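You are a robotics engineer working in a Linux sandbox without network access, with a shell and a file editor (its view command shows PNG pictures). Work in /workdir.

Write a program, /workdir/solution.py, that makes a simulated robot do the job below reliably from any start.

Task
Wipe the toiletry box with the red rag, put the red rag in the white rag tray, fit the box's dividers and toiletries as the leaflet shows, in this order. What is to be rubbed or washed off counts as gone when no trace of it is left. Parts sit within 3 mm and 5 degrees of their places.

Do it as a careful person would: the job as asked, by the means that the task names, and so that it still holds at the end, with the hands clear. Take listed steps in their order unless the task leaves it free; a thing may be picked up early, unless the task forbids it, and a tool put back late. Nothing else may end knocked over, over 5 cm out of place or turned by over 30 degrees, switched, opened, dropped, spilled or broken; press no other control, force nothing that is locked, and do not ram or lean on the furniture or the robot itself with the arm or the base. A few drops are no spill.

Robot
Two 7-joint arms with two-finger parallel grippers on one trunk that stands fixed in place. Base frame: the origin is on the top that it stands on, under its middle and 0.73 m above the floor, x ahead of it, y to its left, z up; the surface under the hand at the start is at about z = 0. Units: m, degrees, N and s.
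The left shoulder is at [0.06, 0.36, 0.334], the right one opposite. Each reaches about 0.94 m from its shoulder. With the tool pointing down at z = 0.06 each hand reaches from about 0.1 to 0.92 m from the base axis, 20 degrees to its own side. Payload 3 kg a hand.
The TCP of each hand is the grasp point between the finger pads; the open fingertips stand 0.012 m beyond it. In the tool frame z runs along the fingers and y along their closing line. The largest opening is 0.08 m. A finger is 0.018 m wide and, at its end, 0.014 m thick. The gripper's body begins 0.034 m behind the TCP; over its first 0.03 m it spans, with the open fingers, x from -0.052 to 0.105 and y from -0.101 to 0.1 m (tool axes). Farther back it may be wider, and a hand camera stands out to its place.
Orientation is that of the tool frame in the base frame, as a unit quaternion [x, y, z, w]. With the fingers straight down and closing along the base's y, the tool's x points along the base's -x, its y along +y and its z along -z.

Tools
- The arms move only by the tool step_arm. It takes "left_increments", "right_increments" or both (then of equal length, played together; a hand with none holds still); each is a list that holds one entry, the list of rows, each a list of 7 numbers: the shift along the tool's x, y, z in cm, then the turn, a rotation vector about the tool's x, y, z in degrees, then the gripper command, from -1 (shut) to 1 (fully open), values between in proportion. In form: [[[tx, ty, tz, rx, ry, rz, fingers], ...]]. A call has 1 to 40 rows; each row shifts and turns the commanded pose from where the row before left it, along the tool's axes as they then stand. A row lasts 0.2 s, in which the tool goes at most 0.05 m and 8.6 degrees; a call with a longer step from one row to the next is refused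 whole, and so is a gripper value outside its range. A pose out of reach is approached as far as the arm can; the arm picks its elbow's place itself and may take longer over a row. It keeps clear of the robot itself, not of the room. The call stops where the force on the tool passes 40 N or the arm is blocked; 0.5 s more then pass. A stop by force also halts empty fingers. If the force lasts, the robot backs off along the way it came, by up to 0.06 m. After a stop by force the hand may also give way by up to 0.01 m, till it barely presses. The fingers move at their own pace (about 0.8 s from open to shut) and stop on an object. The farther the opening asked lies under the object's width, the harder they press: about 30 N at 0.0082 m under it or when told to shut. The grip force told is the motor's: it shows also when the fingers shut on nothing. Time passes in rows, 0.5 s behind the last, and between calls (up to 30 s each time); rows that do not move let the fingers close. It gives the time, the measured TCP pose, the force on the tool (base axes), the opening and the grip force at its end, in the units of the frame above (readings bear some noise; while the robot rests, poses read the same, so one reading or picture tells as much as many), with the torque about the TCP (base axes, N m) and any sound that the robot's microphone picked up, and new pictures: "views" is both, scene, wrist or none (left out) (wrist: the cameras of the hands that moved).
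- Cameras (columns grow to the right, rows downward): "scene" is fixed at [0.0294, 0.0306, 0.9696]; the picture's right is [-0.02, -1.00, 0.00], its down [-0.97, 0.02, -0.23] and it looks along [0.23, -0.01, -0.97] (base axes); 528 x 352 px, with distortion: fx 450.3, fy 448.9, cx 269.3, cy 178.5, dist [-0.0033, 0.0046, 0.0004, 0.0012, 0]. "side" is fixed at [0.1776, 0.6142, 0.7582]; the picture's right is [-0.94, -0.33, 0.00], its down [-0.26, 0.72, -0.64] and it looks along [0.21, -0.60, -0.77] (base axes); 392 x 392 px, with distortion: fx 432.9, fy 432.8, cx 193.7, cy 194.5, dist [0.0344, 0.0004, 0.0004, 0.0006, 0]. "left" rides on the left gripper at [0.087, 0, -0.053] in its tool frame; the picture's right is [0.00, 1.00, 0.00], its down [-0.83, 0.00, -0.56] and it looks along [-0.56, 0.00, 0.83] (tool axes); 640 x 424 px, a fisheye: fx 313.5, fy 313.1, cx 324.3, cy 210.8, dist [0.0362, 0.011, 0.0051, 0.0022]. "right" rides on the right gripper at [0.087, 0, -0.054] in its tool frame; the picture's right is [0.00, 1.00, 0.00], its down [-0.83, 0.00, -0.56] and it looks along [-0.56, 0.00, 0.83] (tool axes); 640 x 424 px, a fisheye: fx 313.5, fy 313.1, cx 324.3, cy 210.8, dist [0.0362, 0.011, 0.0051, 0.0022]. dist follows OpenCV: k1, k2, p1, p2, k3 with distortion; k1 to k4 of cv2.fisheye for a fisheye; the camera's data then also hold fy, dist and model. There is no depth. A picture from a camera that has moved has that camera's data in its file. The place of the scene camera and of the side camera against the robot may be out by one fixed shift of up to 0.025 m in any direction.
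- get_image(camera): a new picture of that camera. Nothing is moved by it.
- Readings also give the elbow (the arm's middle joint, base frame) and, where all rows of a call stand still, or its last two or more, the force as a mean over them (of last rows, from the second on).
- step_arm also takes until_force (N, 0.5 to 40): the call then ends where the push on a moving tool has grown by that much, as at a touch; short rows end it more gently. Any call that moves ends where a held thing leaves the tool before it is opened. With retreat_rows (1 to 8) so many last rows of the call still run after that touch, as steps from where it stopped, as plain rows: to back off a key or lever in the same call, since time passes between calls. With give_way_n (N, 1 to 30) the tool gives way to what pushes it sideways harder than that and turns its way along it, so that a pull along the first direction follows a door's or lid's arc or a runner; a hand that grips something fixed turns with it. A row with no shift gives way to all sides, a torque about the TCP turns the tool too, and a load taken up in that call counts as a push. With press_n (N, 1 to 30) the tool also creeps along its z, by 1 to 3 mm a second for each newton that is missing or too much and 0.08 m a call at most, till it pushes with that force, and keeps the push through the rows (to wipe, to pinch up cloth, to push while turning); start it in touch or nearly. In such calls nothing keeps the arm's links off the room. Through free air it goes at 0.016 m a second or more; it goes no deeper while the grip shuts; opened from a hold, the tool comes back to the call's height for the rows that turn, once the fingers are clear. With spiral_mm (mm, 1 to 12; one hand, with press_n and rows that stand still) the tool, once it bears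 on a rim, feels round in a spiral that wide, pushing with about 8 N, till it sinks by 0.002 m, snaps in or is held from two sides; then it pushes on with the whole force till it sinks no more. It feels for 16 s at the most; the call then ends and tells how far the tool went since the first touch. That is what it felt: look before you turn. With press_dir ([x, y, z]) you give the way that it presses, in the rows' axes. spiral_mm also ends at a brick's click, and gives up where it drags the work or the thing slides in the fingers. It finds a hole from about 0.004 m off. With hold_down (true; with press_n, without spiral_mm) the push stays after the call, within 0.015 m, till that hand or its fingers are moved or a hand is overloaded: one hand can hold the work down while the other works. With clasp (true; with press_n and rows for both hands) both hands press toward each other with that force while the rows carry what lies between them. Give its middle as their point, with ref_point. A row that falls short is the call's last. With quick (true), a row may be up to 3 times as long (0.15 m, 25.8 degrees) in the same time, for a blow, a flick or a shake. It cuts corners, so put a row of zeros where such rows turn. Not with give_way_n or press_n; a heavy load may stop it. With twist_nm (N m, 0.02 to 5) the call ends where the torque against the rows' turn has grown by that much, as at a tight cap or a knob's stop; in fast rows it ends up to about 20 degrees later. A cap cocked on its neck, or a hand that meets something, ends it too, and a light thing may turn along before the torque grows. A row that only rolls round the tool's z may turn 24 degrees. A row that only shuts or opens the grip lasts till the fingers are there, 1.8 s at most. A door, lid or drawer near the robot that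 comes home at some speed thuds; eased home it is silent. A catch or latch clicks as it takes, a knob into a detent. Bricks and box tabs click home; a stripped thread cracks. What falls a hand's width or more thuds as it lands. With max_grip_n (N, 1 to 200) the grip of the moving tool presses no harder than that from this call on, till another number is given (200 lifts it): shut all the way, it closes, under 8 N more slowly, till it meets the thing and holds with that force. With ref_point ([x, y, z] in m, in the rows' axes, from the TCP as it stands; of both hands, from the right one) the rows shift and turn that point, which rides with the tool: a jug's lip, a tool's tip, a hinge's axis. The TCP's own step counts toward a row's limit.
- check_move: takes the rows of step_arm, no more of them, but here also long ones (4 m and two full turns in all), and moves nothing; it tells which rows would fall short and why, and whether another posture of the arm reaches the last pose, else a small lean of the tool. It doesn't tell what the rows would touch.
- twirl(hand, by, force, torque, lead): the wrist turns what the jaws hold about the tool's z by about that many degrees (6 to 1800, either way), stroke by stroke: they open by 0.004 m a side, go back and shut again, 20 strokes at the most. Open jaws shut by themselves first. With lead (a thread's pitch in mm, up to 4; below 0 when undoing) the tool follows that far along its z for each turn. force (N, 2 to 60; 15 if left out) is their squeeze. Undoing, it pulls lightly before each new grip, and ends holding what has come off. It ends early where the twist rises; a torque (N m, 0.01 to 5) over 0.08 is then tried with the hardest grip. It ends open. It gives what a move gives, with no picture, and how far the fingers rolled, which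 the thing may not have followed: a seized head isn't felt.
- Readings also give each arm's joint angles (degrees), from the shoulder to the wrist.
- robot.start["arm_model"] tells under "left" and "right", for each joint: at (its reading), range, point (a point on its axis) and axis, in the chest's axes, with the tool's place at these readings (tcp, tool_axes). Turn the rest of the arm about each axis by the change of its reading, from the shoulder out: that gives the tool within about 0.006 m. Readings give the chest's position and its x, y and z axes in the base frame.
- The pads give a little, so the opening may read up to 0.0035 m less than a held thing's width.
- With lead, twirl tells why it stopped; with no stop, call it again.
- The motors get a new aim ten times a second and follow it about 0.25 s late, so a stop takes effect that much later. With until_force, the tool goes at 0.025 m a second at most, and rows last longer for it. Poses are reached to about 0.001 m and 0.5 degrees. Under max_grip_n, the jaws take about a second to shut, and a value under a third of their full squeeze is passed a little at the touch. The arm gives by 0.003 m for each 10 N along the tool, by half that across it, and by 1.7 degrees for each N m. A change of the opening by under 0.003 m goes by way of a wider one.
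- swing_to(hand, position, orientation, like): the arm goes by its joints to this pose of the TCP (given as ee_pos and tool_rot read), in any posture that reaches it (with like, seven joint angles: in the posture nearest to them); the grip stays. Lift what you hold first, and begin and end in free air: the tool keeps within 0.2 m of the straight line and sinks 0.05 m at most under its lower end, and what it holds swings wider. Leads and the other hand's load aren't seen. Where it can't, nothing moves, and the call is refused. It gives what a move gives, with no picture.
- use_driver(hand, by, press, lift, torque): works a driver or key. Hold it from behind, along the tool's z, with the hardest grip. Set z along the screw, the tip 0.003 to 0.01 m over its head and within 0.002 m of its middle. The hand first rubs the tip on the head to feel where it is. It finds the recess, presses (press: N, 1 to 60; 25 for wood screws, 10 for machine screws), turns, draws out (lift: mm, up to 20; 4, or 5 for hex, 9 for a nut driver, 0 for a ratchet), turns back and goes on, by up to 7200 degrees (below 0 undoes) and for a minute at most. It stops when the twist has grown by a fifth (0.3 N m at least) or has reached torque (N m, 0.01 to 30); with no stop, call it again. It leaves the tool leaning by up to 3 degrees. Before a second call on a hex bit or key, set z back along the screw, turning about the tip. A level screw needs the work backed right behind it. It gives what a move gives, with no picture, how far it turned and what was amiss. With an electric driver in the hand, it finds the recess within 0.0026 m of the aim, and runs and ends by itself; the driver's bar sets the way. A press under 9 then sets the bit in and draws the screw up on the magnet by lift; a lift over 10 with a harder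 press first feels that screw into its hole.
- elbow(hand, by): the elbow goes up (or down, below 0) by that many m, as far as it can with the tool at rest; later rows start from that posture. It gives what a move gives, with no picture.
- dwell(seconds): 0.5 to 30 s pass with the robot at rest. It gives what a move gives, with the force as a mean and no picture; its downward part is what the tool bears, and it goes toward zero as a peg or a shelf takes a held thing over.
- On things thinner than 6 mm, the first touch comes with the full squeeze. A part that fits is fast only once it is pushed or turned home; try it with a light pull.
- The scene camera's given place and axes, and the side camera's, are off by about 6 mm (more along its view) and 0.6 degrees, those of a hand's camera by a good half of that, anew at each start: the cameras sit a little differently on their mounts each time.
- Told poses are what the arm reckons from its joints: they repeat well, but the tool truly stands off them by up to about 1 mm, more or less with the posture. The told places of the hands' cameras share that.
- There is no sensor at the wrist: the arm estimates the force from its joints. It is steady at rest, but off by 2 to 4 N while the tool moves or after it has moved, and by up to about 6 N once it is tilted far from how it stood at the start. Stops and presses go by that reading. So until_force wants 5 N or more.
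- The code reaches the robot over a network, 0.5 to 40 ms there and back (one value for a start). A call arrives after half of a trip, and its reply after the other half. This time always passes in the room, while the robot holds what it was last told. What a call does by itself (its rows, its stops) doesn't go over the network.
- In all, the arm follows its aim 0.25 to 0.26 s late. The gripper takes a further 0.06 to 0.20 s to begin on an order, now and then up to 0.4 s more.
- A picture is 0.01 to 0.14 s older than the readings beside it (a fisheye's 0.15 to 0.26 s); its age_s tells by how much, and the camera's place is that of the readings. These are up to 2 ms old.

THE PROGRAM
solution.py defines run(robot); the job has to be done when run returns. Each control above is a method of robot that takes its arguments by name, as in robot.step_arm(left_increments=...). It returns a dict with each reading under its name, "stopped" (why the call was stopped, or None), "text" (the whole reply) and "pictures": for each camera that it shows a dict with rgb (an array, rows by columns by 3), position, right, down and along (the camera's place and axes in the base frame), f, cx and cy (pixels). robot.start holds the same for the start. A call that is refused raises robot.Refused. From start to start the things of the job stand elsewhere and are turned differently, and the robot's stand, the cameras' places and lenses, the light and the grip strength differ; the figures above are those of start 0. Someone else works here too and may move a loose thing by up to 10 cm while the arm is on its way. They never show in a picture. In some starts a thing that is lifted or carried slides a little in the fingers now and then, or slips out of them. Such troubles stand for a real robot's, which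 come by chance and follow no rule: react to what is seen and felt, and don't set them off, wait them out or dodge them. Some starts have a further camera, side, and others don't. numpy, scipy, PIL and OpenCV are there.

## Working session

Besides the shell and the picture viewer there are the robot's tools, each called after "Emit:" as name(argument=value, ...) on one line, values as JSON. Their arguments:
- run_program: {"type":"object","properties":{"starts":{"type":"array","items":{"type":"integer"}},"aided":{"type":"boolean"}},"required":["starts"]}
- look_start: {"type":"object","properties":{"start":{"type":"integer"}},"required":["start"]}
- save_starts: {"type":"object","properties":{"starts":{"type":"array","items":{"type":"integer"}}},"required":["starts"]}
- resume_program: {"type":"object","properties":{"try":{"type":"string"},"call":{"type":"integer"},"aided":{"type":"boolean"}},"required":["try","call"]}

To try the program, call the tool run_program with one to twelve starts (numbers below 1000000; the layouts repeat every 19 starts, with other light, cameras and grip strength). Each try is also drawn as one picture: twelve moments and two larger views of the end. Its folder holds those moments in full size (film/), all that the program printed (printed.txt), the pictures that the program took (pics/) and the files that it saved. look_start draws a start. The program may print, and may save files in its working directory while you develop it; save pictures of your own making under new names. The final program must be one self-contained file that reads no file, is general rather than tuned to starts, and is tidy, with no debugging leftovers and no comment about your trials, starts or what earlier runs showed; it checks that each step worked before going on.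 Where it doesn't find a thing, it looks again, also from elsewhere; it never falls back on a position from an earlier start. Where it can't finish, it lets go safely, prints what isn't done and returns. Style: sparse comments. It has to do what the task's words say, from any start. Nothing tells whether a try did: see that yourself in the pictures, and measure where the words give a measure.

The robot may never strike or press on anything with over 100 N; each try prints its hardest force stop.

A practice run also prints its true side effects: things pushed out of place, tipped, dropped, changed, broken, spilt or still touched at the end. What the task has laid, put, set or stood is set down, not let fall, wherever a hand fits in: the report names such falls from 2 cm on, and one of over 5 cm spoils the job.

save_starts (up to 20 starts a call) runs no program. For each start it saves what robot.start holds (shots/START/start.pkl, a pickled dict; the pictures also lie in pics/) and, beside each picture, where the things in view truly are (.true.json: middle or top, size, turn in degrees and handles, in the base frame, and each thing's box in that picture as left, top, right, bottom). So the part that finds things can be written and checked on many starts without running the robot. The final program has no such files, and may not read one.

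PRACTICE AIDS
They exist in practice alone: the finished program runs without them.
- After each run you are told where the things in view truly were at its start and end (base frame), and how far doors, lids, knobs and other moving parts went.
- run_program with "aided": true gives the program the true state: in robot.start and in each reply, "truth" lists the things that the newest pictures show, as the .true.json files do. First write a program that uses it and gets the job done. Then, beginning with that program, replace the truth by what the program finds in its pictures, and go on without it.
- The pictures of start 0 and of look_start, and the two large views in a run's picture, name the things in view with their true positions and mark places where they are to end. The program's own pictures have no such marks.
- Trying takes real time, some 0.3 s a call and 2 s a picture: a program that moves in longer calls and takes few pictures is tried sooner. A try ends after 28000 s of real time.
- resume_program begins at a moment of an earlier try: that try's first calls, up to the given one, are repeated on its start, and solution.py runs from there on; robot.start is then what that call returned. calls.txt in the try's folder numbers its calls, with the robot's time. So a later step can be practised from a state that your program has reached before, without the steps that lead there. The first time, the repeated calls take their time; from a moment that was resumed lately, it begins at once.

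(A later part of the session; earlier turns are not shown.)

Emit:
run_program(starts=[19,22,23,24,25,27,29,30,35,5,2,4], aided=true)

```text
start 19: the program ran to its end; ended at 354 s after 196 calls; force stops 0; side effects: none; picture: runs/021_start19/film.png
truly, at the start (base frame, m): red rag middle [0.255, 0.262, 0.016], its own corners [[0.189, 0.319, 0.001], [0.195, 0.27, 0.001], [0.317, 0.179, 0.001], [0.317, 0.321, 0.003]], 42% lying open; toiletry box middle [0.232, 0.005, 0.04], turned 8.0 degrees; white rag tray top [0.39, 0.295, 0.004], turned -91.0 degrees; short divider middle [0.285, -0.129, 0.03], turned -7.0 degrees; short divider middle [0.281, -0.169, 0.03], turned -7.0 degrees; long divider middle [0.276, -0.209, 0.03], turned -7.0 degrees; toner bottle middle [0.319, -0.285, 0.069], turned 85.0 degrees; lotion bottle middle [0.407, -0.053, 0.055], turned 87.0 degrees; balm pot middle [0.184, -0.281, 0.034], turned -88.0 degrees; toiletry leaflet middle [0.577, 0.017, 0.133], turned -90.0 degrees; ring peg middle [0.385, -0.37, 0.028], turned -90.0 degrees; ring peg middle [0.385, -0.41, 0.028], turned -90.0 degrees; ring peg middle [0.385, -0.45, 0.028], turned -90.0 degrees; white rag tray middle [0.39, 0.295, 0.013], turned -91.0 degrees; tall side middle [0.24, -0.38, 0.081], turned 0.0 degrees; divider holder middle [0.281, -0.169, 0.01], turned -7.0 degrees
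truly, at the end (base frame, m): red rag middle [0.389, 0.31, 0.02], its own corners [[0.441, 0.325, 0.005], [0.376, 0.365, 0.005], [0.403, 0.238, 0.022], [0.454, 0.277, 0.005]], 30% lying open; toiletry box middle [0.23, 0.006, 0.04], turned 8.0 degrees; white rag tray top [0.39, 0.295, 0.004], turned -91.0 degrees; short divider middle [0.196, 0.0, 0.028], turned -82.0 degrees; short divider middle [0.264, 0.011, 0.028], turned 98.0 degrees; long divider middle [0.271, -0.242, 0.008], turned -7.0 degrees; toner bottle middle [0.319, -0.287, 0.069], turned 83.0 degrees; lotion bottle middle [0.407, -0.053, 0.055], turned 87.0 degrees; balm pot middle [0.184, -0.281, 0.034], turned -88.0 degrees; low wall middle [0.24, -0.58, 0.049], turned 0.0 degrees; low wall middle [0.24, -0.54, 0.049], turned 0.0 degrees; upper divider middle [0.24, -0.46, 0.068], turned 0.0 degrees; drawer knob middle [0.385, -0.563, 0.028], turned 90.0 degrees; drawer knob middle [0.385, -0.61, 0.028], turned 90.0 degrees; low wall middle [0.24, -0.5, 0.049], turned 0.0 degrees; tall side middle [0.24, -0.42, 0.081], turned 0.0 degrees
the long divider slipped out t317 [ 264. -161.  162.]
Stopped: fell. Not done: fit the long divider; fit the balm pot; fit the lotion bottle; fit the toner bottle; check the balm pot; check the lotion bottle
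clock 352, 34 pictures

start 22: the program ran to its end; ended at 647 s after 382 calls; force stops 0; side effects: none; picture: runs/021_start22/film.png
truly, at the start (base frame, m): red rag middle [0.306, 0.262, 0.016], its own corners [[0.239, 0.319, 0.001], [0.245, 0.27, 0.001], [0.367, 0.179, 0.001], [0.367, 0.321, 0.003]], 42% lying open; toiletry box middle [0.268, 0.056, 0.04], turned -92.0 degrees; white rag tray top [0.441, 0.317, 0.004], turned -87.0 degrees; short divider middle [0.356, -0.178, 0.03], turned 1.0 degrees; short divider middle [0.356, -0.218, 0.03], turned 1.0 degrees; long divider middle [0.357, -0.258, 0.03], turned 1.0 degrees; toner bottle middle [0.374, -0.097, 0.069], turned 11.0 degrees; lotion bottle middle [0.214, -0.315, 0.055], turned -128.0 degrees; balm pot middle [0.251, -0.111, 0.034], turned 14.0 degrees; white rag tray middle [0.441, 0.317, 0.013], turned -87.0 degrees; toiletry leaflet middle [0.629, 0.03, 0.133], turned -90.0 degrees; ring peg middle [0.435, -0.37, 0.028], turned -90.0 degrees; ring peg middle [0.435, -0.41, 0.028], turned -90.0 degrees; divider holder middle [0.356, -0.218, 0.01], turned 1.0 degrees
truly, at the end (base frame, m): red rag middle [0.435, 0.31, 0.022], its own corners [[0.436, 0.297, 0.008], [0.439, 0.286, 0.016], [0.489, 0.336, 0.007], [0.416, 0.38, 0.005]], 30% lying open; toiletry box middle [0.271, 0.055, 0.04], turned -92.0 degrees; white rag tray top [0.441, 0.317, 0.004], turned -87.0 degrees; short divider middle [0.272, 0.09, 0.028], turned -2.0 degrees; short divider middle [0.27, 0.021, 0.028], turned -2.0 degrees; long divider middle [0.271, 0.055, 0.028], turned -92.0 degrees; toner bottle middle [0.306, 0.125, 0.075], turned 88.0 degrees; lotion bottle middle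 [0.302, -0.016, 0.061], turned -10.0 degrees; balm pot middle [0.238, 0.057, 0.04], turned 28.0 degrees; low wall middle [0.29, -0.58, 0.049], turned 0.0 degrees; low wall middle [0.29, -0.54, 0.049], turned 0.0 degrees; upper divider middle [0.29, -0.46, 0.068], turned 0.0 degrees; low wall middle [0.29, -0.5, 0.049], turned 0.0 degrees; tall side middle [0.29, -0.42, 0.081], turned 0.0 degrees; drawer knob middle [0.435, -0.563, 0.028], turned 90.0 degrees; drawer knob middle [0.435, -0.61, 0.028], turned 90.0 degrees
clock 640, 64 pictures

start 23: the program ran to its end; ended at 696 s after 445 calls; force stops 0; side effects: none; picture: runs/021_start23/film.png
truly, at the start (base frame, m): red rag middle [0.306, 0.362, 0.016], its own corners [[0.238, 0.418, 0.001], [0.245, 0.37, 0.001], [0.366, 0.278, 0.001], [0.37, 0.42, 0.002]], 42% lying open; toiletry box middle [0.205, 0.142, 0.04], turned -21.0 degrees; white rag tray top [0.44, 0.357, 0.004], turned -92.0 degrees; short divider middle [0.234, -0.012, 0.03], turned 4.0 degrees; short divider middle [0.237, -0.052, 0.03], turned 4.0 degrees; long divider middle [0.24, -0.092, 0.03], turned 4.0 degrees; toner bottle middle [0.187, -0.229, 0.069], turned 48.0 degrees; lotion bottle middle [0.396, -0.194, 0.055], turned 121.0 degrees; balm pot middle [0.419, 0.057, 0.034], turned -70.0 degrees; toiletry leaflet middle [0.629, 0.131, 0.133], turned -90.0 degrees; white rag tray middle [0.44, 0.357, 0.013], turned -92.0 degrees; ring peg middle [0.435, -0.27, 0.028], turned -90.0 degrees; divider holder middle [0.237, -0.052, 0.01], turned 4.0 degrees; tall side middle [0.29, -0.28, 0.081], turned 0.0 degrees; ring peg middle [0.435, -0.31, 0.028], turned -90.0 degrees; tall side middle [0.29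, -0.32, 0.081], turned 0.0 degrees
truly, at the end (base frame, m): red rag middle [0.433, 0.346, 0.023], its own corners [[0.439, 0.332, 0.005], [0.427, 0.283, 0.008], [0.482, 0.401, 0.016], [0.441, 0.401, 0.005]], 24% lying open; toiletry box middle [0.204, 0.152, 0.04], turned -20.0 degrees; white rag tray top [0.44, 0.357, 0.004], turned -92.0 degrees; short divider middle [0.172, 0.164, 0.028], turned 69.0 degrees; short divider middle [0.237, 0.14, 0.028], turned 69.0 degrees; long divider middle [0.204, 0.152, 0.028], turned -20.0 degrees; toner bottle middle [0.151, 0.209, 0.075], turned -111.0 degrees; lotion bottle middle [0.281, 0.159, 0.061], turned 115.0 degrees; balm pot middle [0.192, 0.121, 0.04], turned -75.0 degrees; low wall middle [0.29, -0.48, 0.049], turned 0.0 degrees; low wall middle [0.29, -0.44, 0.049], turned 0.0 degrees; drawer knob middle [0.435, -0.51, 0.028], turned 90.0 degrees; drawer knob middle [0.435, -0.463, 0.028], turned 90.0 degrees; low wall middle [0.29, -0.4, 0.049], turned 0.0 degrees; cubby base middle [0.382, -0.68, 0.009], turned -90.0 degrees; upper divider middle [0.29, -0.36, 0.068], turned 0.0 degrees
Trying again: the first short divider slid in the fingers
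Trying again: no way to carry the toner bottle with this hold
clock 692, 75 pictures

start 24: the program ran to its end; ended at 542 s after 282 calls; force stops 0; side effects: none; picture: runs/021_start24/film.png
truly, at the start (base frame, m): red rag middle [0.305, 0.362, 0.017], its own corners [[0.24, 0.418, 0.001], [0.245, 0.37, 0.001], [0.364, 0.278, 0.001], [0.358, 0.434, 0.016]], 43% lying open; toiletry box middle [0.366, 0.135, 0.04], turned 21.0 degrees; white rag tray top [0.435, 0.365, 0.004], turned -90.0 degrees; short divider middle [0.358, -0.051, 0.03], turned -1.0 degrees; short divider middle [0.357, -0.091, 0.03], turned -1.0 degrees; long divider middle [0.356, -0.131, 0.03], turned -1.0 degrees; toner bottle middle [0.48, -0.026, 0.069], turned -172.0 degrees; lotion bottle middle [0.474, -0.203, 0.055], turned 100.0 degrees; balm pot middle [0.263, -0.19, 0.034], turned -92.0 degrees; white rag tray middle [0.435, 0.365, 0.013], turned -90.0 degrees; toiletry leaflet middle [0.629, 0.13, 0.133], turned -90.0 degrees; ring peg middle [0.435, -0.27, 0.028], turned -90.0 degrees; ring peg middle [0.435, -0.31, 0.028], turned -90.0 degrees; divider holder middle [0.357, -0.091, 0.01], turned -1.0 degrees; ring peg middle [0.435, -0.35, 0.028], turned -90.0 degrees; cubby leaflet middle [0.619, -0.48, 0.133], turned -90.0 degrees
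truly, at the end (base frame, m): red rag middle [0.434, 0.371, 0.02], its own corners [[0.459, 0.421, 0.005], [0.469, 0.4, 0.005], [0.401, 0.392, 0.005], [0.433, 0.316, 0.012]], 22% lying open; toiletry box middle [0.369, 0.142, 0.04], turned 21.0 degrees; white rag tray top [0.435, 0.365, 0.004], turned -90.0 degrees; short divider middle [0.337, 0.129, 0.028], turned -69.0 degrees; short divider middle [0.401, 0.154, 0.028], turned -69.0 degrees; long divider middle [0.369, 0.142, 0.028], turned 21.0 degrees; toner bottle middle [0.48, -0.026, 0.069], turned -172.0 degrees; lotion bottle middle [0.535, -0.21, 0.019], turned 61.0 degrees; balm pot middle [0.382, 0.112, 0.04], turned -86.0 degrees; low wall middle [0.29, -0.48, 0.049], turned 0.0 degrees; low wall middle [0.29, -0.44, 0.049], turned 0.0 degrees; drawer knob middle [0.435, -0.51, 0.028], turned 90.0 degrees; drawer knob middle [0.435, -0.463, 0.028], turned 90.0 degrees; low wall middle [0.29, -0.4, 0.049], turned 0.0 degrees; cubby base middle [0.382, -0.68, 0.009], turned -90.0 degrees; upper divider middle [0.29, -0.36, 0.068], turned 0.0 degrees
Trying again: the rag is not wholly in its tray
the lotion bottle slipped out t500 [ 468. -152.  284.]
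Stopped: fell. Not done: fit the lotion bottle; fit the toner bottle; check the balm pot; check the lotion bottle
clock 540, 48 pictures

start 25: the program ran to its end; ended at 519 s after 288 calls; force stops 0; side effects: none; picture: runs/021_start25/film.png
truly, at the start (base frame, m): red rag middle [0.306, 0.364, 0.014], its own corners [[0.223, 0.403, 0.001], [0.245, 0.369, 0.001], [0.368, 0.279, 0.001], [0.385, 0.438, 0.001]], 47% lying open; toiletry box middle [0.224, 0.108, 0.04], turned 174.0 degrees; white rag tray top [0.468, 0.399, 0.004], turned -109.0 degrees; short divider middle [0.288, -0.021, 0.03], turned -4.0 degrees; short divider middle [0.285, -0.061, 0.03], turned -4.0 degrees; long divider middle [0.282, -0.101, 0.03], turned -4.0 degrees; toner bottle middle [0.181, -0.29, 0.069], turned 129.0 degrees; lotion bottle middle [0.41, 0.125, 0.055], turned 65.0 degrees; balm pot middle [0.233, -0.183, 0.034], turned 54.0 degrees; toiletry leaflet middle [0.57, 0.036, 0.133], turned -95.0 degrees; white rag tray middle [0.468, 0.399, 0.013], turned -109.0 degrees; ring peg middle [0.435, -0.27, 0.028], turned -90.0 degrees; divider holder middle [0.285, -0.061, 0.01], turned -4.0 degrees; ring peg middle [0.435, -0.31, 0.028], turned -90.0 degrees; tall side middle [0.29, -0.28, 0.081], turned 0.0 degrees
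truly, at the end (base frame, m): red rag middle [0.457, 0.385, 0.023], its own corners [[0.457, 0.354, 0.007], [0.462, 0.344, 0.006], [0.517, 0.42, 0.005], [0.508, 0.438, 0.005]], 26% lying open; toiletry box middle [0.223, 0.103, 0.04], turned 174.0 degrees; white rag tray top [0.468, 0.399, 0.004], turned -109.0 degrees; short divider middle [0.257, 0.099, 0.028], turned -96.0 degrees; short divider middle [0.189, 0.106, 0.028], turned -96.0 degrees; long divider middle [0.223, 0.102, 0.028], turned -6.0 degrees; toner bottle middle [0.181, -0.29, 0.069], turned 129.0 degrees; lotion bottle middle [0.149, 0.077, 0.061], turned 148.0 degrees; balm pot middle [0.226, 0.137, 0.04], turned 47.0 degrees; low wall middle [0.29, -0.48, 0.049], turned 0.0 degrees; low wall middle [0.29, -0.44, 0.049], turned 0.0 degrees; drawer knob middle [0.435, -0.51, 0.028], turned 90.0 degrees; drawer knob middle [0.435, -0.463, 0.028], turned 90.0 degrees; low wall middle [0.29, -0.4, 0.049], turned 0.0 degrees; cubby base middle [0.382, -0.68, 0.009], turned -90.0 degrees; upper divider middle [0.29, -0.36, 0.068], turned 0.0 degrees
Trying again: no room for the hand at the toner bottle
Trying again: no room for the hand at the toner bottle
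Trying again: no room for the hand at the toner bottle
Trying again: no room for the hand at the toner bottle
Trying again: no room for the hand at the toner bottle
Trying again: no room for the hand at the toner bottle
Stopped: too many tries. Not done: fit the toner bottle; check the balm pot; check the lotion bottle
clock 511, 55 pictures

start 27: the program ran to its end; ended at 720 s after 408 calls; force stops 0; side effects: none; picture: runs/021_start27/film.png
truly, at the start (base frame, m): red rag middle [0.305, 0.262, 0.017], its own corners [[0.24, 0.318, 0.001], [0.245, 0.27, 0.001], [0.364, 0.178, 0.001], [0.358, 0.334, 0.016]], 43% lying open; toiletry box middle [0.308, -0.008, 0.04], turned 180.0 degrees; white rag tray top [0.435, 0.265, 0.004], turned -90.0 degrees; short divider middle [0.346, -0.138, 0.03], turned 10.0 degrees; short divider middle [0.352, -0.177, 0.03], turned 10.0 degrees; long divider middle [0.359, -0.217, 0.03], turned 10.0 degrees; toner bottle middle [0.153, -0.164, 0.069], turned 39.0 degrees; lotion bottle middle [0.162, -0.245, 0.055], turned -120.0 degrees; balm pot middle [0.272, -0.312, 0.034], turned -77.0 degrees; ring peg middle [0.435, -0.37, 0.028], turned -90.0 degrees; ring peg middle [0.435, -0.41, 0.028], turned -90.0 degrees; ring peg middle [0.435, -0.45, 0.028], turned -90.0 degrees; tall side middle [0.29, -0.38, 0.081], turned 0.0 degrees; toiletry leaflet middle [0.626, 0.003, 0.133], turned -89.0 degrees; divider holder middle [0.352, -0.177, 0.01], turned 10.0 degrees; tall side middle [0.29, -0.42, 0.081], turned 0.0 degrees
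truly, at the end (base frame, m): red rag middle [0.443, 0.252, 0.024], its own corners [[0.456, 0.253, 0.005], [0.463, 0.225, 0.005], [0.463, 0.326, 0.018], [0.406, 0.308, 0.005]], 22% lying open; toiletry box middle [0.31, -0.013, 0.04], turned -180.0 degrees; white rag tray top [0.435, 0.265, 0.004], turned -90.0 degrees; short divider middle [0.344, -0.013, 0.028], turned -90.0 degrees; short divider middle [0.275, -0.014, 0.028], turned -90.0 degrees; long divider middle [0.31, -0.014, 0.028], turned 0.0 degrees; toner bottle middle [0.381, -0.047, 0.075], turned -89.0 degrees; lotion bottle middle [0.24, -0.047, 0.061], turned 105.0 degrees; balm pot middle [0.311, 0.02, 0.04], turned -77.0 degrees; low wall middle [0.29, -0.58, 0.049], turned 0.0 degrees; low wall middle [0.29, -0.54, 0.049], turned 0.0 degrees; upper divider middle [0.29, -0.46, 0.068], turned 0.0 degrees; low wall middle [0.29, -0.5, 0.049], turned 0.0 degrees; tall side middle [0.29, -0.42, 0.081], turned 0.0 degrees; drawer knob middle [0.435, -0.563, 0.028], turned 90.0 degrees; drawer knob middle [0.435, -0.61, 0.028], turned 90.0 degrees
clock 712, 77 pictures

start 29: the program ran to its end; ended at 597 s after 357 calls; force stops 0; side effects: none; picture: runs/021_start29/film.png
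truly, at the start (base frame, m): red rag middle [0.305, 0.362, 0.017], its own corners [[0.24, 0.418, 0.001], [0.245, 0.37, 0.001], [0.364, 0.278, 0.001], [0.357, 0.434, 0.016]], 43% lying open; toiletry box middle [0.255, 0.161, 0.04], turned 12.0 degrees; white rag tray top [0.435, 0.365, 0.004], turned -90.0 degrees; short divider middle [0.29, -0.016, 0.03], turned 1.0 degrees; short divider middle [0.291, -0.056, 0.03], turned 1.0 degrees; long divider middle [0.292, -0.096, 0.03], turned 1.0 degrees; toner bottle middle [0.418, -0.198, 0.069], turned 139.0 degrees; lotion bottle middle [0.38, 0.027, 0.055], turned -83.0 degrees; balm pot middle [0.156, -0.159, 0.034], turned 148.0 degrees; white rag tray middle [0.435, 0.365, 0.013], turned -90.0 degrees; toiletry leaflet middle [0.628, 0.09, 0.133], turned -90.0 degrees; ring peg middle [0.435, -0.27, 0.028], turned -90.0 degrees
truly, at the end (base frame, m): red rag middle [0.443, 0.352, 0.025], its own corners [[0.44, 0.315, 0.005], [0.468, 0.31, 0.005], [0.484, 0.394, 0.005], [0.465, 0.394, 0.005]], 21% lying open; toiletry box middle [0.257, 0.163, 0.04], turned 12.0 degrees; white rag tray top [0.435, 0.365, 0.004], turned -90.0 degrees; short divider middle [0.223, 0.156, 0.028], turned -78.0 degrees; short divider middle [0.291, 0.17, 0.028], turned -78.0 degrees; long divider middle [0.257, 0.163, 0.028], turned 12.0 degrees; toner bottle middle [0.182, 0.182, 0.075], turned -169.0 degrees; lotion bottle middle [0.319, 0.21, 0.061], turned -161.0 degrees; balm pot middle [0.265, 0.13, 0.04], turned 130.0 degrees; low wall middle [0.29, -0.48, 0.049], turned 0.0 degrees; low wall middle [0.29, -0.44, 0.049], turned 0.0 degrees; drawer knob middle [0.435, -0.51, 0.028], turned 90.0 degrees; drawer knob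 middle [0.435, -0.463, 0.028], turned 90.0 degrees; low wall middle [0.29, -0.4, 0.049], turned 0.0 degrees; cubby base middle [0.382, -0.68, 0.009], turned -90.0 degrees; upper divider middle [0.29, -0.36, 0.068], turned 0.0 degrees
clock 591, 62 pictures

start 30: the program ran to its end; ended at 552 s after 320 calls; force stops 0; side effects: none; picture: runs/021_start30/film.png
truly, at the start (base frame, m): red rag middle [0.305, 0.262, 0.017], its own corners [[0.24, 0.318, 0.001], [0.245, 0.27, 0.001], [0.365, 0.178, 0.001], [0.358, 0.334, 0.016]], 43% lying open; toiletry box middle [0.319, 0.033, 0.04], turned -82.0 degrees; white rag tray top [0.435, 0.265, 0.004], turned -90.0 degrees; short divider middle [0.29, -0.147, 0.03], turned -9.0 degrees; short divider middle [0.284, -0.187, 0.03], turned -9.0 degrees; long divider middle [0.277, -0.226, 0.03], turned -9.0 degrees; toner bottle middle [0.357, -0.315, 0.069], turned -44.0 degrees; lotion bottle middle [0.11, -0.234, 0.055], turned -32.0 degrees; balm pot middle [0.447, -0.221, 0.034], turned 109.0 degrees; ring peg middle [0.435, -0.37, 0.028], turned -90.0 degrees; toiletry leaflet middle [0.624, 0.008, 0.133], turned -90.0 degrees; white rag tray middle [0.435, 0.265, 0.013], turned -90.0 degrees; ring peg middle [0.435, -0.41, 0.028], turned -90.0 degrees; ring peg middle [0.435, -0.45, 0.028], turned -90.0 degrees; tall side middle [0.29, -0.38, 0.081], turned 0.0 degrees; wedge key middle [0.436, -0.486, 0.024], turned 0.0 degrees
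truly, at the end (base frame, m): red rag middle [0.437, 0.281, 0.024], its own corners [[0.467, 0.305, 0.008], [0.396, 0.298, 0.005], [0.422, 0.219, 0.005], [0.466, 0.244, 0.005]], 30% lying open; toiletry box middle [0.323, 0.035, 0.04], turned -82.0 degrees; white rag tray top [0.435, 0.265, 0.004], turned -90.0 degrees; short divider middle [0.318, 0.069, 0.028], turned 8.0 degrees; short divider middle [0.328, 0.0, 0.028], turned -172.0 degrees; long divider middle [0.323, 0.035, 0.028], turned 98.0 degrees; toner bottle middle [0.345, 0.109, 0.075], turned -82.0 degrees; lotion bottle middle [0.366, -0.031, 0.061], turned -100.0 degrees; balm pot middle [0.29, 0.031, 0.04], turned 117.0 degrees; low wall middle [0.29, -0.58, 0.049], turned 0.0 degrees; low wall middle [0.29, -0.54, 0.049], turned 0.0 degrees; upper divider middle [0.29, -0.46, 0.068], turned 0.0 degrees; low wall middle [0.29, -0.5, 0.049], turned 0.0 degrees; tall side middle [0.29, -0.42, 0.081], turned 0.0 degrees; drawer knob middle [0.435, -0.563, 0.028], turned 90.0 degrees; drawer knob middle [0.435, -0.61, 0.028], turned 90.0 degrees
clock 547, 57 pictures

start 35: the program ran to its end; ended at 639 s after 360 calls; force stops 0; side effects: none; picture: runs/021_start35/film.png
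truly, at the start (base frame, m): red rag middle [0.305, 0.262, 0.017], its own corners [[0.24, 0.318, 0.001], [0.245, 0.27, 0.001], [0.364, 0.178, 0.001], [0.358, 0.334, 0.016]], 43% lying open; toiletry box middle [0.258, 0.046, 0.04], turned -96.0 degrees; white rag tray top [0.435, 0.265, 0.004], turned -90.0 degrees; short divider middle [0.35, -0.141, 0.03], turned -24.0 degrees; short divider middle [0.334, -0.177, 0.03], turned -24.0 degrees; long divider middle [0.317, -0.213, 0.03], turned -24.0 degrees; toner bottle middle [0.414, -0.041, 0.069], turned -22.0 degrees; lotion bottle middle [0.463, -0.291, 0.055], turned 54.0 degrees; balm pot middle [0.334, -0.314, 0.034], turned -97.0 degrees; white rag tray middle [0.435, 0.265, 0.013], turned -90.0 degrees; toiletry leaflet middle [0.629, 0.03, 0.133], turned -90.0 degrees; ring peg middle [0.435, -0.37, 0.028], turned -90.0 degrees; ring peg middle [0.435, -0.41, 0.028], turned -90.0 degrees; ring peg middle [0.435, -0.45, 0.028], turned -90.0 degrees; cubby leaflet middle [0.619, -0.58, 0.133], turned -90.0 degrees; wedge key middle [0.436, -0.486, 0.024], turned 0.0 degrees
truly, at the end (base frame, m): red rag middle [0.425, 0.258, 0.022], its own corners [[0.397, 0.277, 0.005], [0.438, 0.209, 0.006], [0.468, 0.314, 0.011], [0.391, 0.305, 0.005]], 24% lying open; toiletry box middle [0.259, 0.042, 0.04], turned -96.0 degrees; white rag tray top [0.435, 0.265, 0.004], turned -90.0 degrees; short divider middle [0.262, 0.076, 0.028], turned -6.0 degrees; short divider middle [0.255, 0.008, 0.028], turned -6.0 degrees; long divider middle [0.259, 0.042, 0.028], turned 84.0 degrees; toner bottle middle [0.298, 0.109, 0.075], turned -97.0 degrees; lotion bottle middle [0.284, -0.03, 0.061], turned 138.0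 degrees; balm pot middle [0.226, 0.045, 0.04], turned 107.0 degrees; low wall middle [0.29, -0.58, 0.049], turned 0.0 degrees; low wall middle [0.29, -0.54, 0.049], turned 0.0 degrees; upper divider middle [0.29, -0.46, 0.068], turned 0.0 degrees; low wall middle [0.29, -0.5, 0.049], turned 0.0 degrees; tall side middle [0.29, -0.42, 0.081], turned 0.0 degrees; drawer knob middle [0.435, -0.563, 0.028], turned 90.0 degrees; drawer knob middle [0.435, -0.61, 0.028], turned 90.0 degrees
clock 633, 62 pictures

start 5: the program ran to its end; ended at 567 s after 319 calls; force stops 0; side effects: none; picture: runs/021_start5/film.png
truly, at the start (base frame, m): red rag middle [0.305, 0.362, 0.017], its own corners [[0.24, 0.418, 0.001], [0.245, 0.37, 0.001], [0.364, 0.278, 0.001], [0.358, 0.434, 0.016]], 43% lying open; toiletry box middle [0.366, 0.135, 0.04], turned 21.0 degrees; white rag tray top [0.435, 0.365, 0.004], turned -90.0 degrees; short divider middle [0.358, -0.051, 0.03], turned -1.0 degrees; short divider middle [0.357, -0.091, 0.03], turned -1.0 degrees; long divider middle [0.356, -0.131, 0.03], turned -1.0 degrees; toner bottle middle [0.48, -0.026, 0.069], turned -172.0 degrees; lotion bottle middle [0.474, -0.203, 0.055], turned 100.0 degrees; balm pot middle [0.263, -0.19, 0.034], turned -92.0 degrees; toiletry leaflet middle [0.629, 0.13, 0.133], turned -90.0 degrees; white rag tray middle [0.435, 0.365, 0.013], turned -90.0 degrees; divider holder middle [0.357, -0.091, 0.01], turned -1.0 degrees; ring peg middle [0.435, -0.27, 0.028], turned -90.0 degrees; ring peg middle [0.435, -0.31, 0.028], turned -90.0 degrees; tall side middle [0.29, -0.28, 0.081], turned 0.0 degrees; ring peg middle [0.435, -0.35, 0.028], turned -90.0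 degrees
truly, at the end (base frame, m): red rag middle [0.433, 0.357, 0.026], its own corners [[0.41, 0.306, 0.005], [0.442, 0.309, 0.007], [0.457, 0.416, 0.021], [0.407, 0.405, 0.005]], 21% lying open; toiletry box middle [0.362, 0.132, 0.04], turned 21.0 degrees; white rag tray top [0.435, 0.365, 0.004], turned -90.0 degrees; short divider middle [0.329, 0.12, 0.028], turned -69.0 degrees; short divider middle [0.394, 0.145, 0.028], turned -69.0 degrees; long divider middle [0.361, 0.132, 0.028], turned 22.0 degrees; toner bottle middle [0.285, 0.137, 0.075], turned -69.0 degrees; lotion bottle middle [0.416, 0.189, 0.061], turned -151.0 degrees; balm pot middle [0.375, 0.101, 0.04], turned -116.0 degrees; low wall middle [0.29, -0.48, 0.049], turned 0.0 degrees; low wall middle [0.29, -0.44, 0.049], turned 0.0 degrees; drawer knob middle [0.435, -0.51, 0.028], turned 90.0 degrees; drawer knob middle [0.435, -0.463, 0.028], turned 90.0 degrees; low wall middle [0.29, -0.4, 0.049], turned 0.0 degrees; cubby base middle [0.382, -0.68, 0.009], turned -90.0 degrees; upper divider middle [0.29, -0.36, 0.068], turned 0.0 degrees
clock 561, 59 pictures

start 2: the program ran to its end; ended at 746 s after 468 calls; force stops 0; side effects: none; picture: runs/021_start2/film.png
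truly, at the start (base frame, m): red rag middle [0.306, 0.261, 0.017], its own corners [[0.24, 0.317, 0.001], [0.245, 0.27, 0.001], [0.367, 0.178, 0.001], [0.36, 0.331, 0.01]], 42% lying open; toiletry box middle [0.248, 0.027, 0.04], turned -167.0 degrees; white rag tray top [0.438, 0.26, 0.004], turned -90.0 degrees; short divider middle [0.329, -0.151, 0.03], turned -10.0 degrees; short divider middle [0.322, -0.19, 0.03], turned -10.0 degrees; long divider middle [0.315, -0.23, 0.03], turned -10.0 degrees; toner bottle middle [0.471, -0.172, 0.069], turned 147.0 degrees; lotion bottle middle [0.539, -0.286, 0.055], turned -116.0 degrees; balm pot middle [0.33, -0.317, 0.034], turned -3.0 degrees; toiletry leaflet middle [0.629, 0.03, 0.133], turned -90.0 degrees; ring peg middle [0.435, -0.37, 0.028], turned -90.0 degrees; tall side middle [0.29, -0.38, 0.081], turned 0.0 degrees; divider holder middle [0.322, -0.19, 0.01], turned -10.0 degrees; ring peg middle [0.435, -0.41, 0.028], turned -90.0 degrees; white rag tray middle [0.438, 0.26, 0.013], turned -90.0 degrees; tall side middle [0.29, -0.42, 0.081], turned 0.0 degrees
truly, at the end (base frame, m): red rag middle [0.434, 0.247, 0.022], its own corners [[0.41, 0.252, 0.005], [0.492, 0.215, 0.005], [0.414, 0.312, 0.021], [0.404, 0.259, 0.005]], 27% lying open; toiletry box middle [0.245, 0.026, 0.04], turned -167.0 degrees; white rag tray top [0.438, 0.26, 0.004], turned -90.0 degrees; short divider middle [0.211, 0.018, 0.028], turned 103.0 degrees; short divider middle [0.278, 0.034, 0.028], turned 103.0 degrees; long divider middle [0.244, 0.026, 0.028], turned 13.0 degrees; toner bottle middle [0.32, 0.01, 0.075], turned 103.0 degrees; lotion bottle middle [0.184, -0.023, 0.061], turned 60.0 degrees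; balm pot middle [0.237, 0.058, 0.04], turned -20.0 degrees; low wall middle [0.29, -0.58, 0.049], turned 0.0 degrees; low wall middle [0.29, -0.54, 0.049], turned 0.0 degrees; upper divider middle [0.29, -0.46, 0.068], turned 0.0 degrees; low wall middle [0.29, -0.5, 0.049], turned 0.0 degrees; tall side middle [0.29, -0.42, 0.081], turned 0.0 degrees; drawer knob middle [0.435, -0.563, 0.028], turned 90.0 degrees; drawer knob middle [0.435, -0.61, 0.028], turned 90.0 degrees
Trying again: the second short divider is not home
Trying again: the box is not where it was
Trying again: the box is not where it was
clock 734, 102 pictures

start 4: the program ran to its end; ended at 793 s after 490 calls; force stops 1, the hardest at 40 N; side effects: none; picture: runs/021_start4/film.png
truly, at the start (base frame, m): red rag middle [0.306, 0.362, 0.016], its own corners [[0.238, 0.418, 0.001], [0.245, 0.37, 0.001], [0.366, 0.278, 0.001], [0.37, 0.42, 0.002]], 42% lying open; toiletry box middle [0.205, 0.142, 0.04], turned -21.0 degrees; white rag tray top [0.44, 0.357, 0.004], turned -92.0 degrees; short divider middle [0.234, -0.012, 0.03], turned 4.0 degrees; short divider middle [0.237, -0.052, 0.03], turned 4.0 degrees; long divider middle [0.24, -0.092, 0.03], turned 4.0 degrees; toner bottle middle [0.187, -0.229, 0.069], turned 48.0 degrees; lotion bottle middle [0.396, -0.194, 0.055], turned 121.0 degrees; balm pot middle [0.419, 0.057, 0.034], turned -70.0 degrees; toiletry leaflet middle [0.629, 0.131, 0.133], turned -90.0 degrees; white rag tray middle [0.44, 0.357, 0.013], turned -92.0 degrees
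truly, at the end (base frame, m): red rag middle [0.437, 0.354, 0.022], its own corners [[0.375, 0.397, 0.019], [0.421, 0.311, 0.006], [0.478, 0.405, 0.008], [0.466, 0.406, 0.005]], 29% lying open; toiletry box middle [0.206, 0.152, 0.04], turned -20.0 degrees; white rag tray top [0.44, 0.357, 0.004], turned -92.0 degrees; short divider middle [0.239, 0.14, 0.028], turned -110.0 degrees; short divider middle [0.174, 0.164, 0.028], turned 70.0 degrees; long divider middle [0.206, 0.152, 0.028], turned -20.0 degrees; toner bottle middle [0.151, 0.209, 0.075], turned -21.0 degrees; lotion bottle middle [0.283, 0.16, 0.061], turned 114.0 degrees; balm pot middle [0.194, 0.122, 0.04], turned -76.0 degrees; low wall middle [0.29, -0.48, 0.049], turned 0.0 degrees; low wall middle [0.29, -0.44, 0.049], turned 0.0 degrees; drawer knob middle [0.435, -0.51, 0.028], turned 90.0 degrees; drawer knob middle [0.435, -0.463, 0.028], turned 90.0 degrees; low wall middle [0.29, -0.4, 0.049], turned 0.0 degrees; cubby base middle [0.382, -0.68, 0.009], turned -90.0 degrees; upper divider middle [0.29, -0.36, 0.068], turned 0.0 degrees
Trying again: stopped in row 7 (right hand): the force on the tool passed its limit at 40 N (the readings are from after the stop); the commanded pose is now the measured one
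Trying again: the first short divider slid in the fingers
clock 788, 87 pictures
```

```bash
cd /workdir; tail -32 runs/021_start19/trace.txt | cut -c1-220; echo; tail -25 runs/021_start24/trace.txt | cut -c1-220
```

```text
     slide_down   -> True 
t300   play left 11 {'until_force': 10} [194.2  -0.4  63.9] F [ 0.  -1.5  1.4] w0.0 stopped in row 9 (left hand): the force on the tool changed by as much as was asked; the c
     push_home  second short divider -> 0.0014035983341545433 
===== long divider
   check left [  0.19   0.     0.1  -81.89  10.21   0.03] [   0.23   -0.2     0.21 -186.89   34.      0.  ] left hand would fall short: row 4, 5, 6, 7 (row 4: the arm would meet the other arm; short by 0.018 m and 9.0 de
   check left [  0.19   0.     0.1  -81.89  10.21   0.03] [   0.23   -0.2     0.21 -186.89   34.      0.  ] left hand would fall short: row 4, 5, 6, 7 (row 4: the arm would meet the other arm; short by 0.013 m and 6.0 de
   check left [  0.19   0.     0.1  -81.89  10.21   0.03] [   0.23   -0.2     0.21 -186.89   34.      0.  ] left hand would fall short: row 4, 5, 6, 7 (row 4: the arm would meet the other arm; short by 0.009 m and 4.0 de
   check left [  0.19   0.     0.1  -81.89  10.21   0.03] [   0.23   -0.2     0.21 -186.89   34.      0.  ] left hand would fall short: row 10, 11, 12 (row 10: the arm would meet the other arm; short by 0.014 m and 0.0 d
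   check left [  0.19   0.     0.1  -81.89  10.21   0.03] [   0.23   -0.2     0.21 -186.89   34.      0.  ] left hand would fall short: row 10, 11, 12 (row 10: the arm would meet the other arm; short by 0.014 m and 0.0 d
   check left [  0.19   0.     0.1  -81.89  10.21   0.03] [   0.23   -0.2     0.21 -186.89   34.      0.  ] left hand would fall short: row 10, 11, 12 (row 10: the arm would meet the other arm; short by 0.014 m and 0.0 d
t307 snap 25 look_at<view left [ 240.4 -184.9  207.9] [-216.9   34.     0. ] w0.0 
     confirm long divider   -> True err [-1.5 -0.3 -0.2] yaw 0.3 tilt 0/0
     locate long divider   -> True err [-1.5 -0.3 -0.2] yaw 0.3 tilt 0/0
     confirm balm pot   -> True err [-0.8 -0.8  0.5] yaw -0.0 tilt 0/0
     locate balm pot   -> True err [-0.8 -0.8  0.5] yaw -0.0 tilt 0/0
     confirm lotion bottle   -> True err [-0.2  0.8 -1.1] yaw 0.0 tilt 0/0
     locate lotion bottle   -> True err [-0.2  0.8 -1.1] yaw 0.0 tilt 0/0
     confirm toner bottle   -> True err [-1.5 -0.9 -0. ] yaw 0.9 tilt 0/0
     locate toner bottle   -> True err [-1.5 -0.9 -0. ] yaw 0.9 tilt 0/0
t310 snap 26 pick<fit left [ 274.9 -209.5   82.1] [-186.7   10.     0. ] w24.1 
     confirm long divider  -> True err [-1.5 -1.   0.7] yaw 0.2 tilt 0/0
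t312   play left 1 {'until_force': 12} [ 274.4 -209.8   46.6] F [-0.5 -1.8  1.1] w24.1 
t314 snap 27 grasp<pick left [ 274.4 -209.7   46.7] [-186.8   10.     0. ] w5.8 HELD long divider err [-1.5 -0.7  0.7] yaw 0.1 tilt 0/0
t317   play left 15 {} [ 263.9 -161.3  161.9] F [-0.8  0.1  0.2] w0.0 stopped in row 8 (left hand): the held thing left the tool; the commanded pose is now the 
FELL long divider
t323 snap 28 look_at<check_load left [ 279.8 -201.5  206.6] [-68.6  34.    0. ] w79.6 
t327 snap 29 look_at<check_load left [ 303.1 -145.5  208.2] [21.4 34.   0. ] w79.6 
t333 snap 30 look_at<check_load left [ 242.7 -169.7  218.1] [-158.6   22.     0. ] w79.6 
t343 snap 31 survey<check_load right [ 401.6 -218.9  357.5] [ 0. 34.  0.] w79.9 
t346 snap 32 survey<check_load right [342.   19.3 328. ] [ 0. 34.  0.] w79.9 
t352 snap 33 survey<check_load left [402.9 359.7 357.8] [-0. 34.  0.] w79.6 
PRINT Stopped: fell. Not done: fit the long divider; fit the balm pot; fit the lotion bottle; fit the toner bottle; check the balm pot; check the lotion bottle

t468 snap 38 look_at<view left [386.9  70.5 207.8] [-84.1  34.    0. ] w58.9 
     confirm toiletry box   -> True err [ 0.3  1.3 -0.3] yaw -0.1 tilt 0/0
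     locate toiletry box   -> True err [ 0.3  1.3 -0.3] yaw -0.1 tilt 0/0
t472 snap 39 look_at<view left [423.1 116.1 207.1] [ 5.9 34.   0. ] w58.9 
     confirm toiletry box   -> True err [ 0.4  0.9 -0.2] yaw -0.0 tilt 0/0
     locate toiletry box   -> True err [ 0.4  0.9 -0.2] yaw -0.0 tilt 0/0
     confirm balm pot   -> True err [-0.4  1.2  0. ] yaw -0.0 tilt 0/0
     locate balm pot   -> True err [-0.4  1.2  0. ] yaw -0.0 tilt 0/0
     inspect  balm pot ->  seen off [0.8 0.8 0.2] e0.38 true off [1.39 0.33] yaw -17.0
===== lotion bottle
t476 snap 40 look_at<view left [ 484.5 -160.6  208.6] [75. 34.  0.] w58.9 
     confirm lotion bottle   -> True err [0.7 1.2 0. ] yaw 0.0 tilt 0/0
     locate lotion bottle   -> True err [0.7 1.2 0. ] yaw 0.0 tilt 0/0
t488 snap 41 pick<fit left [ 474.7 -201.2  139.8] [-180.   10.    0.] w55.9 
     confirm lotion bottle  -> True err [2.2 1.9 0.7] yaw 0.0 tilt 0/0
t491   play left 1 {'until_force': 12} [ 475.5 -200.3   78.1] F [ 0.2 -2.7  0.4] w55.9 
t500   play left 29 {} [ 468.5 -152.4  283.9] F [ 0.1 -1.2 -0.2] w0.0 stopped in row 12 (left hand): the held thing left the tool; the commanded pose is now the heard: thud
FELL lotion bottle
t505 snap 42 look_at<check_load left [ 482.2 -169.7  218.6] [-51.4  22.    0. ] w79.9 
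t512 snap 43 look_at<check_load left [ 493.5 -118.3  207.2] [53.6 34.   0. ] w79.9 
t522 snap 44 look_at<check_load left [ 435.7 -177.8  207.2] [-141.4   34.     0. ] w79.9 
t531 snap 45 survey<check_load right [ 401.8 -219.8  357.9] [ 0. 34.  0.] w79.9 
t534 snap 46 survey<check_load right [342.9  20.4 328.1] [ 0. 34.  0.] w79.9 
t540 snap 47 survey<check_load left [402.  359.6 357.7] [ 0. 34.  0.] w79.9 
PRINT Stopped: fell. Not done: fit the lotion bottle; fit the toner bottle; check the balm pot; check the lotion bottle
```

```bash
cd /workdir; grep -h "inspect" runs/021_*/trace.txt | cut -c1-150; grep -n -B12 -A8 "passed its limit" runs/021_start4/trace.txt | cut -c1-200 | head -60
```

```text
     inspect  balm pot ->  seen off [ 0.1 -1.5  0.6] e0.51 true off [ 0.15 -1.93] yaw -33.0
     inspect  balm pot ->  seen off [0.5 0.9 1.6] e0.33 true off [0.6  0.02] yaw -33.0
     inspect  lotion bottle ->  seen off [1.9 0.2 0.4] e0.64 true off [1.23 0.8 ] yaw -43.0
     inspect  lotion bottle ->  seen off [-0.1  1.2  1. ] e0.39 true off [0.26 1.02] yaw -43.0
     inspect  toner bottle ->  seen off [ 1.2 -0.2 -0.2] e0.40 true off [ 0.72 -0.54] yaw 0.0
     inspect  balm pot ->  seen off [0.8 0.6 1.6] e0.33 true off [0.6  0.02] yaw -33.0
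     inspect  lotion bottle ->  seen off [-0.   1.2  0.4] e0.42 true off [0.26 1.02] yaw -43.0
     inspect  balm pot ->  seen off [0.6 1.8 0. ] e0.62 true off [0.08 1.98] yaw 30.0
     inspect  balm pot ->  seen off [-0.5 -0.7  0.3] e0.29 true off [-0.85 -0.05] yaw 30.0
     inspect  lotion bottle ->  seen off [ 0.3  1.7 -0.4] e0.56 true off [-0.39  2.46] yaw -9.0
     inspect  lotion bottle ->  seen off [ 0.  -0.5  0.5] e0.16 true off [-0.33  0.46] yaw -8.0
     inspect  toner bottle ->  seen off [ 0.2  0.2 -0.3] e0.09 true off [-0.98 -0.46] yaw 0.0
     inspect  balm pot ->  seen off [-0.4 -0.7  0.8] e0.27 true off [-0.85 -0.05] yaw 30.0
     inspect  lotion bottle ->  seen off [ 0.1 -0.5 -0.3] e0.16 true off [-0.33  0.46] yaw -8.0
     inspect  balm pot ->  seen off [-0.1  1.9  0.4] e0.65 true off [-0.42  1.99] yaw 35.0
     inspect  balm pot ->  seen off [-0.3  0.   0.6] e0.12 true off [-0.67 -0.23] yaw 35.0
     inspect  lotion bottle ->  seen off [-0.9  1.2  0. ] e0.51 true off [-0.58  0.85] yaw -45.0
     inspect  lotion bottle ->  seen off [-0.4  1.3 -0. ] e0.45 true off [-0.24 -0.09] yaw -45.0
     inspect  toner bottle ->  seen off [-1.1  1.1 -0.5] e0.52 true off [-1.32  2.69] yaw 0.0
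     inspect  toner bottle ->  seen off [ 0.9  0.9 -0.6] e0.42 true off [0.9  2.44] yaw -1.0
     inspect  balm pot ->  seen off [-0.7 -0.4  0.7] e0.26 true off [-0.67 -0.23] yaw 35.0
     inspect  lotion bottle ->  seen off [-0.5  0.3 -0.1] e0.20 true off [-0.24 -0.09] yaw -45.0
     inspect  balm pot ->  seen off [0.8 0.8 0.2] e0.38 true off [1.39 0.33] yaw -17.0
     inspect  balm pot ->  seen off [ 0.7 -0.6  0.4] e0.31 true off [ 0.57 -1.13] yaw -37.0
     inspect  lotion bottle ->  seen off [-0.   0.3 -0.6] e0.11 true off [0.68 0.59] yaw -26.0
     inspect  balm pot ->  seen off [-0.7  0.1  0.5] e0.25 true off [-1.  0.] yaw 13.0
     inspect  lotion bottle ->  seen off [-1.9  1.3  0.7] e0.75 true off [-1.2  2. ] yaw 15.0
     inspect  lotion bottle ->  seen off [-0.1 -0.1  0.2] e0.05 true off [-0.2  1. ] yaw 15.0
     inspect  toner bottle ->  seen off [-0.3  1.3  0.5] e0.45 true off [-0.8  1. ] yaw 1.0
     inspect  balm pot ->  seen off [-0.7 -0.1  1.3] e0.23 true off [-1.  0.] yaw 13.0
     inspect  lotion bottle ->  seen off [-0.3 -0.1  0.4] e0.09 true off [-0.2  1. ] yaw 15.0
     inspect  balm pot ->  seen off [-1.4 -1.4  0.9] e0.66 true off [-1.2 -1.5] yaw 28.0
     inspect  balm pot ->  seen off [ 0.2 -0.7  1.2] e0.25 true off [ 0.96 -0.94] yaw 28.0
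     inspect  lotion bottle ->  seen off [ 1.  -1.4  0.3] e0.58 true off [ 1.76 -2.29] yaw 6.0
     inspect  lotion bottle ->  seen off [-0.5  0.7  0.4] e0.29 true off [0.22 0.08] yaw 7.0
     inspect  toner bottle ->  seen off [ 0.7 -1.9  0.5] e0.67 true off [ 1.14 -1.96] yaw -1.0
     inspect  toner bottle ->  seen off [0.4 0.9 1.2] e0.34 true off [0.79 1.18] yaw -1.0
     inspect  balm pot ->  seen off [ 0.1 -0.2  0.8] e0.07 true off [ 0.96 -0.94] yaw 28.0
     inspect  lotion bottle ->  seen off [-0.8  0.2  0.9] e0.28 true off [0.22 0.08] yaw 7.0
     inspect  balm pot ->  seen off [-0.4 -0.   0.5] e0.13 true off [-0.63 -0.24] yaw 19.0
     inspect  lotion bottle ->  seen off [-2.1 -0.9 -0.4] e0.78 true off [-1.12 -1.31] yaw -18.0
     inspect  lotion bottle ->  seen off [ 0.8  0.4 -0.4] e0.30 true off [1.14 0.4 ] yaw -18.0
     inspect  toner bottle ->  seen off [-0.2 -0.7 -0.2] e0.23 true off [-0.02 -0.92] yaw 0.0
     inspect  balm pot ->  seen off [-0.4 -0.   0.5] e0.13 true off [-0.63 -0.24] yaw 19.0
     inspect  lotion bottle ->  seen off [ 0.9  0.3 -0.6] e0.32 true off [1.14 0.4 ] yaw -18.0
     inspect  balm pot ->  seen off [2.2 0.5 0.3] e0.74 true off [2.45 0.08] yaw 23.0
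     inspect  balm pot ->  seen off [ 0.5 -0.1  0.6] e0.15 true off [ 0.47 -0.13] yaw 23.0
     inspect  lotion bottle ->  seen off [ 2.7 -0.5  0.2] e0.93 true off [ 2.77 -0.19] yaw -37.0
     inspect  lotion bottle ->  seen off [-1.2  0.1  1.5] e0.40 true off [-1.21 -0.61] yaw -36.0
     inspect  toner bottle ->  seen off [2.4 1.5 1.1] e0.93 true off [2.26 1.09] yaw 0.0
     inspect  toner bottle ->  seen off [ 0.4 -0.5  1.4] e0.21 true off [-0.51 -1.22] yaw -1.0
     inspect  balm pot ->  seen off [0.7 0.1 0.6] e0.24 true off [ 0.47 -0.13] yaw 23.0
     inspect  lotion bottle ->  seen off [-0.9  0.2  0.9] e0.29 true off [-1.21 -0.61] yaw -36.0
     inspect  balm pot ->  seen off [-0.6  0.3  0.6] e0.23 true off [-1.02  0.7 ] yaw 34.0
     inspect  lotion bottle ->  seen off [-2.7 -0.1  0.1] e0.89 true off [-1.52  0.51] yaw -45.0
     inspect  lotion bottle ->  seen off [-0.4  1.2 -0.1] e0.41 true off [-0.24 -0.09] yaw -45.0
     inspect  toner bottle ->  seen off [ 2.2 -0.1  0.5] e0.75 true off [0.65 0.21] yaw 0.0
     inspect  toner bottle ->  seen off [-0.7  1.8  0.9] e0.64 true off [-1.32  2.69] yaw 0.0
     inspect  toner bottle ->  seen off [-1.3  0.9  1.4] e0.52 true off [-0.98  1.75] yaw -1.0
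     inspect  balm pot ->  seen off [-0.6  0.3  0.6] e0.23 true off [-1.02  0.7 ] yaw 34.0
     inspect  lotion bottle ->  seen off [-0.4  2.1  0.1] e0.71 true off [-0.24 -0.09] yaw -45.0
     inspect  lotion bottle ->  seen off [-1.1 -1.8  1. ] e0.70 true off [-0.84 -1.37] yaw -45.0
     inspect  lotion bottle ->  seen off [ 0.2  1.2 -0.2] e0.40 true off [-0.58  0.85] yaw 44.0
     inspect  balm pot ->  seen off [ 0.6 -1.1  0.9] e0.41 true off [ 1.03 -0.6 ] yaw 43.0
     inspect  lotion bottle ->  seen off [-1.5  1.5  0.1] e0.71 true off [-1.8   2.87] yaw 8.0
     inspect  lotion bottle ->  seen off [ 0.7 -0.5  1.2] e0.28 true off [0.64 0.86] yaw 8.0
     inspect  toner bottle ->  seen off [-1.3 -0.8  0.6] e0.52 true off [-2.12 -0.95] yaw 1.0
     inspect  toner bottle ->  seen off [ 0.8 -1.4  0.5] e0.53 true off [ 0.11 -0.74] yaw 0.0
     inspect  balm pot ->  seen off [ 0.8 -1.2  1.4] e0.48 true off [ 1.03 -0.6 ] yaw 43.0
     inspect  lotion bottle ->  seen off [ 0.3 -0.6  0.7] e0.23 true off [0.64 0.86] yaw 8.0
81-     locate toner bottle   -> True err [-3.   0.9 -0.3] yaw 2.0 tilt 0/0
82-t221 snap 14 pick<fit right [231.1 -12.6  81.8] [4.1 0.  0. ] w23.8 
83-     confirm first short divider  -> True err [-2.8  1.4 -0. ] yaw 0.2 tilt 0/0
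84-t224   play right 1 {'until_force': 12} [231.5 -10.2  36.1] F [-0.1  0.   1.3] w23.8 
85-t227 snap 15 grasp<pick right [230.6 -10.1  36.5] [4.2 0.  0. ] w5.8 HELD first short divider err [-2.9 -0.1 -0. ] yaw 0.2 tilt 0/0
86-t233 snap 16 sight<bring right [233.7 128.9 183.5] [69.   0.  -0.1] w5.8 HELD first short divider err [-1.  -2.6 -0. ] yaw -0.0 tilt 0/0
87-     update  -> True err [-1.  -2.6 -0. ] yaw -0.0 tilt 0/0 off [0. 0. 0.]
88-     confirm toiletry box    -> True err [-2.4 -0.5 -0.6] yaw -0.2 tilt 0/0
89-t237   play right 2 {'until_force': 10} [233.9 125.6 118.9] F [-0.3  1.4 -0.5] w5.8 
90-t237 snap 17 sight<bring right [233.9 125.6 118.9] [68.8 -0.  -0.2] w5.8 HELD first short divider err [-0.8 -1.9  0.4] yaw -0.1 tilt 0/0
91-     update  -> True err [-0.8 -1.9  0.4] yaw -0.1 tilt 0/0 off [-0.  0.  0.]
92-     confirm toiletry box    -> True err [-2.3  0.4 -1.7] yaw -0.2 tilt 0/0
93:t258   play right 7 {} [234.9 131.2  72.1] F [-1.3 -0.4  2.7] w5.8 stopped in row 7 (right hand): the force on the tool passed its limit at 40 N (the reading
94:PRINT Trying again: stopped in row 7 (right hand): the force on the tool passed its limit at 40 N (the readings are from after the stop); the commanded pose is now the measured one
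95-===== first short divider
96-t262 snap 18 sight<bring right [234.3 130.3 182.5] [68.8  0.  -0.1] w5.8 HELD first short divider err [-0.5 -2.2 -6. ] yaw -0.5 tilt 0/0
97-     update  -> True err [-0.5 -2.2 -1. ] yaw -0.5 tilt 0/0 off [-0. -0. -5.]
98-     confirm toiletry box    -> True err [-2.6  0.3 -0.5] yaw -0.6 tilt 0/0
99-t266   play right 2 {'until_force': 10} [235.4 128.7 113.9] F [-0.7  1.1  0.3] w5.8 
100-t266 snap 19 sight<bring right [235.4 128.7 113.9] [69.4  0.  -0.2] w5.8 HELD first short divider err [-0.4 -1.8 -1.6] yaw -0.5 tilt 1/0
101-     update  -> True err [-0.4 -1.8 -1.6] yaw -0.5 tilt 1/0 off [-0.  0. -5.]
102-     confirm toiletry box    -> True err [-2.7  0.6 -1.3] yaw -0.6 tilt 0/0
```

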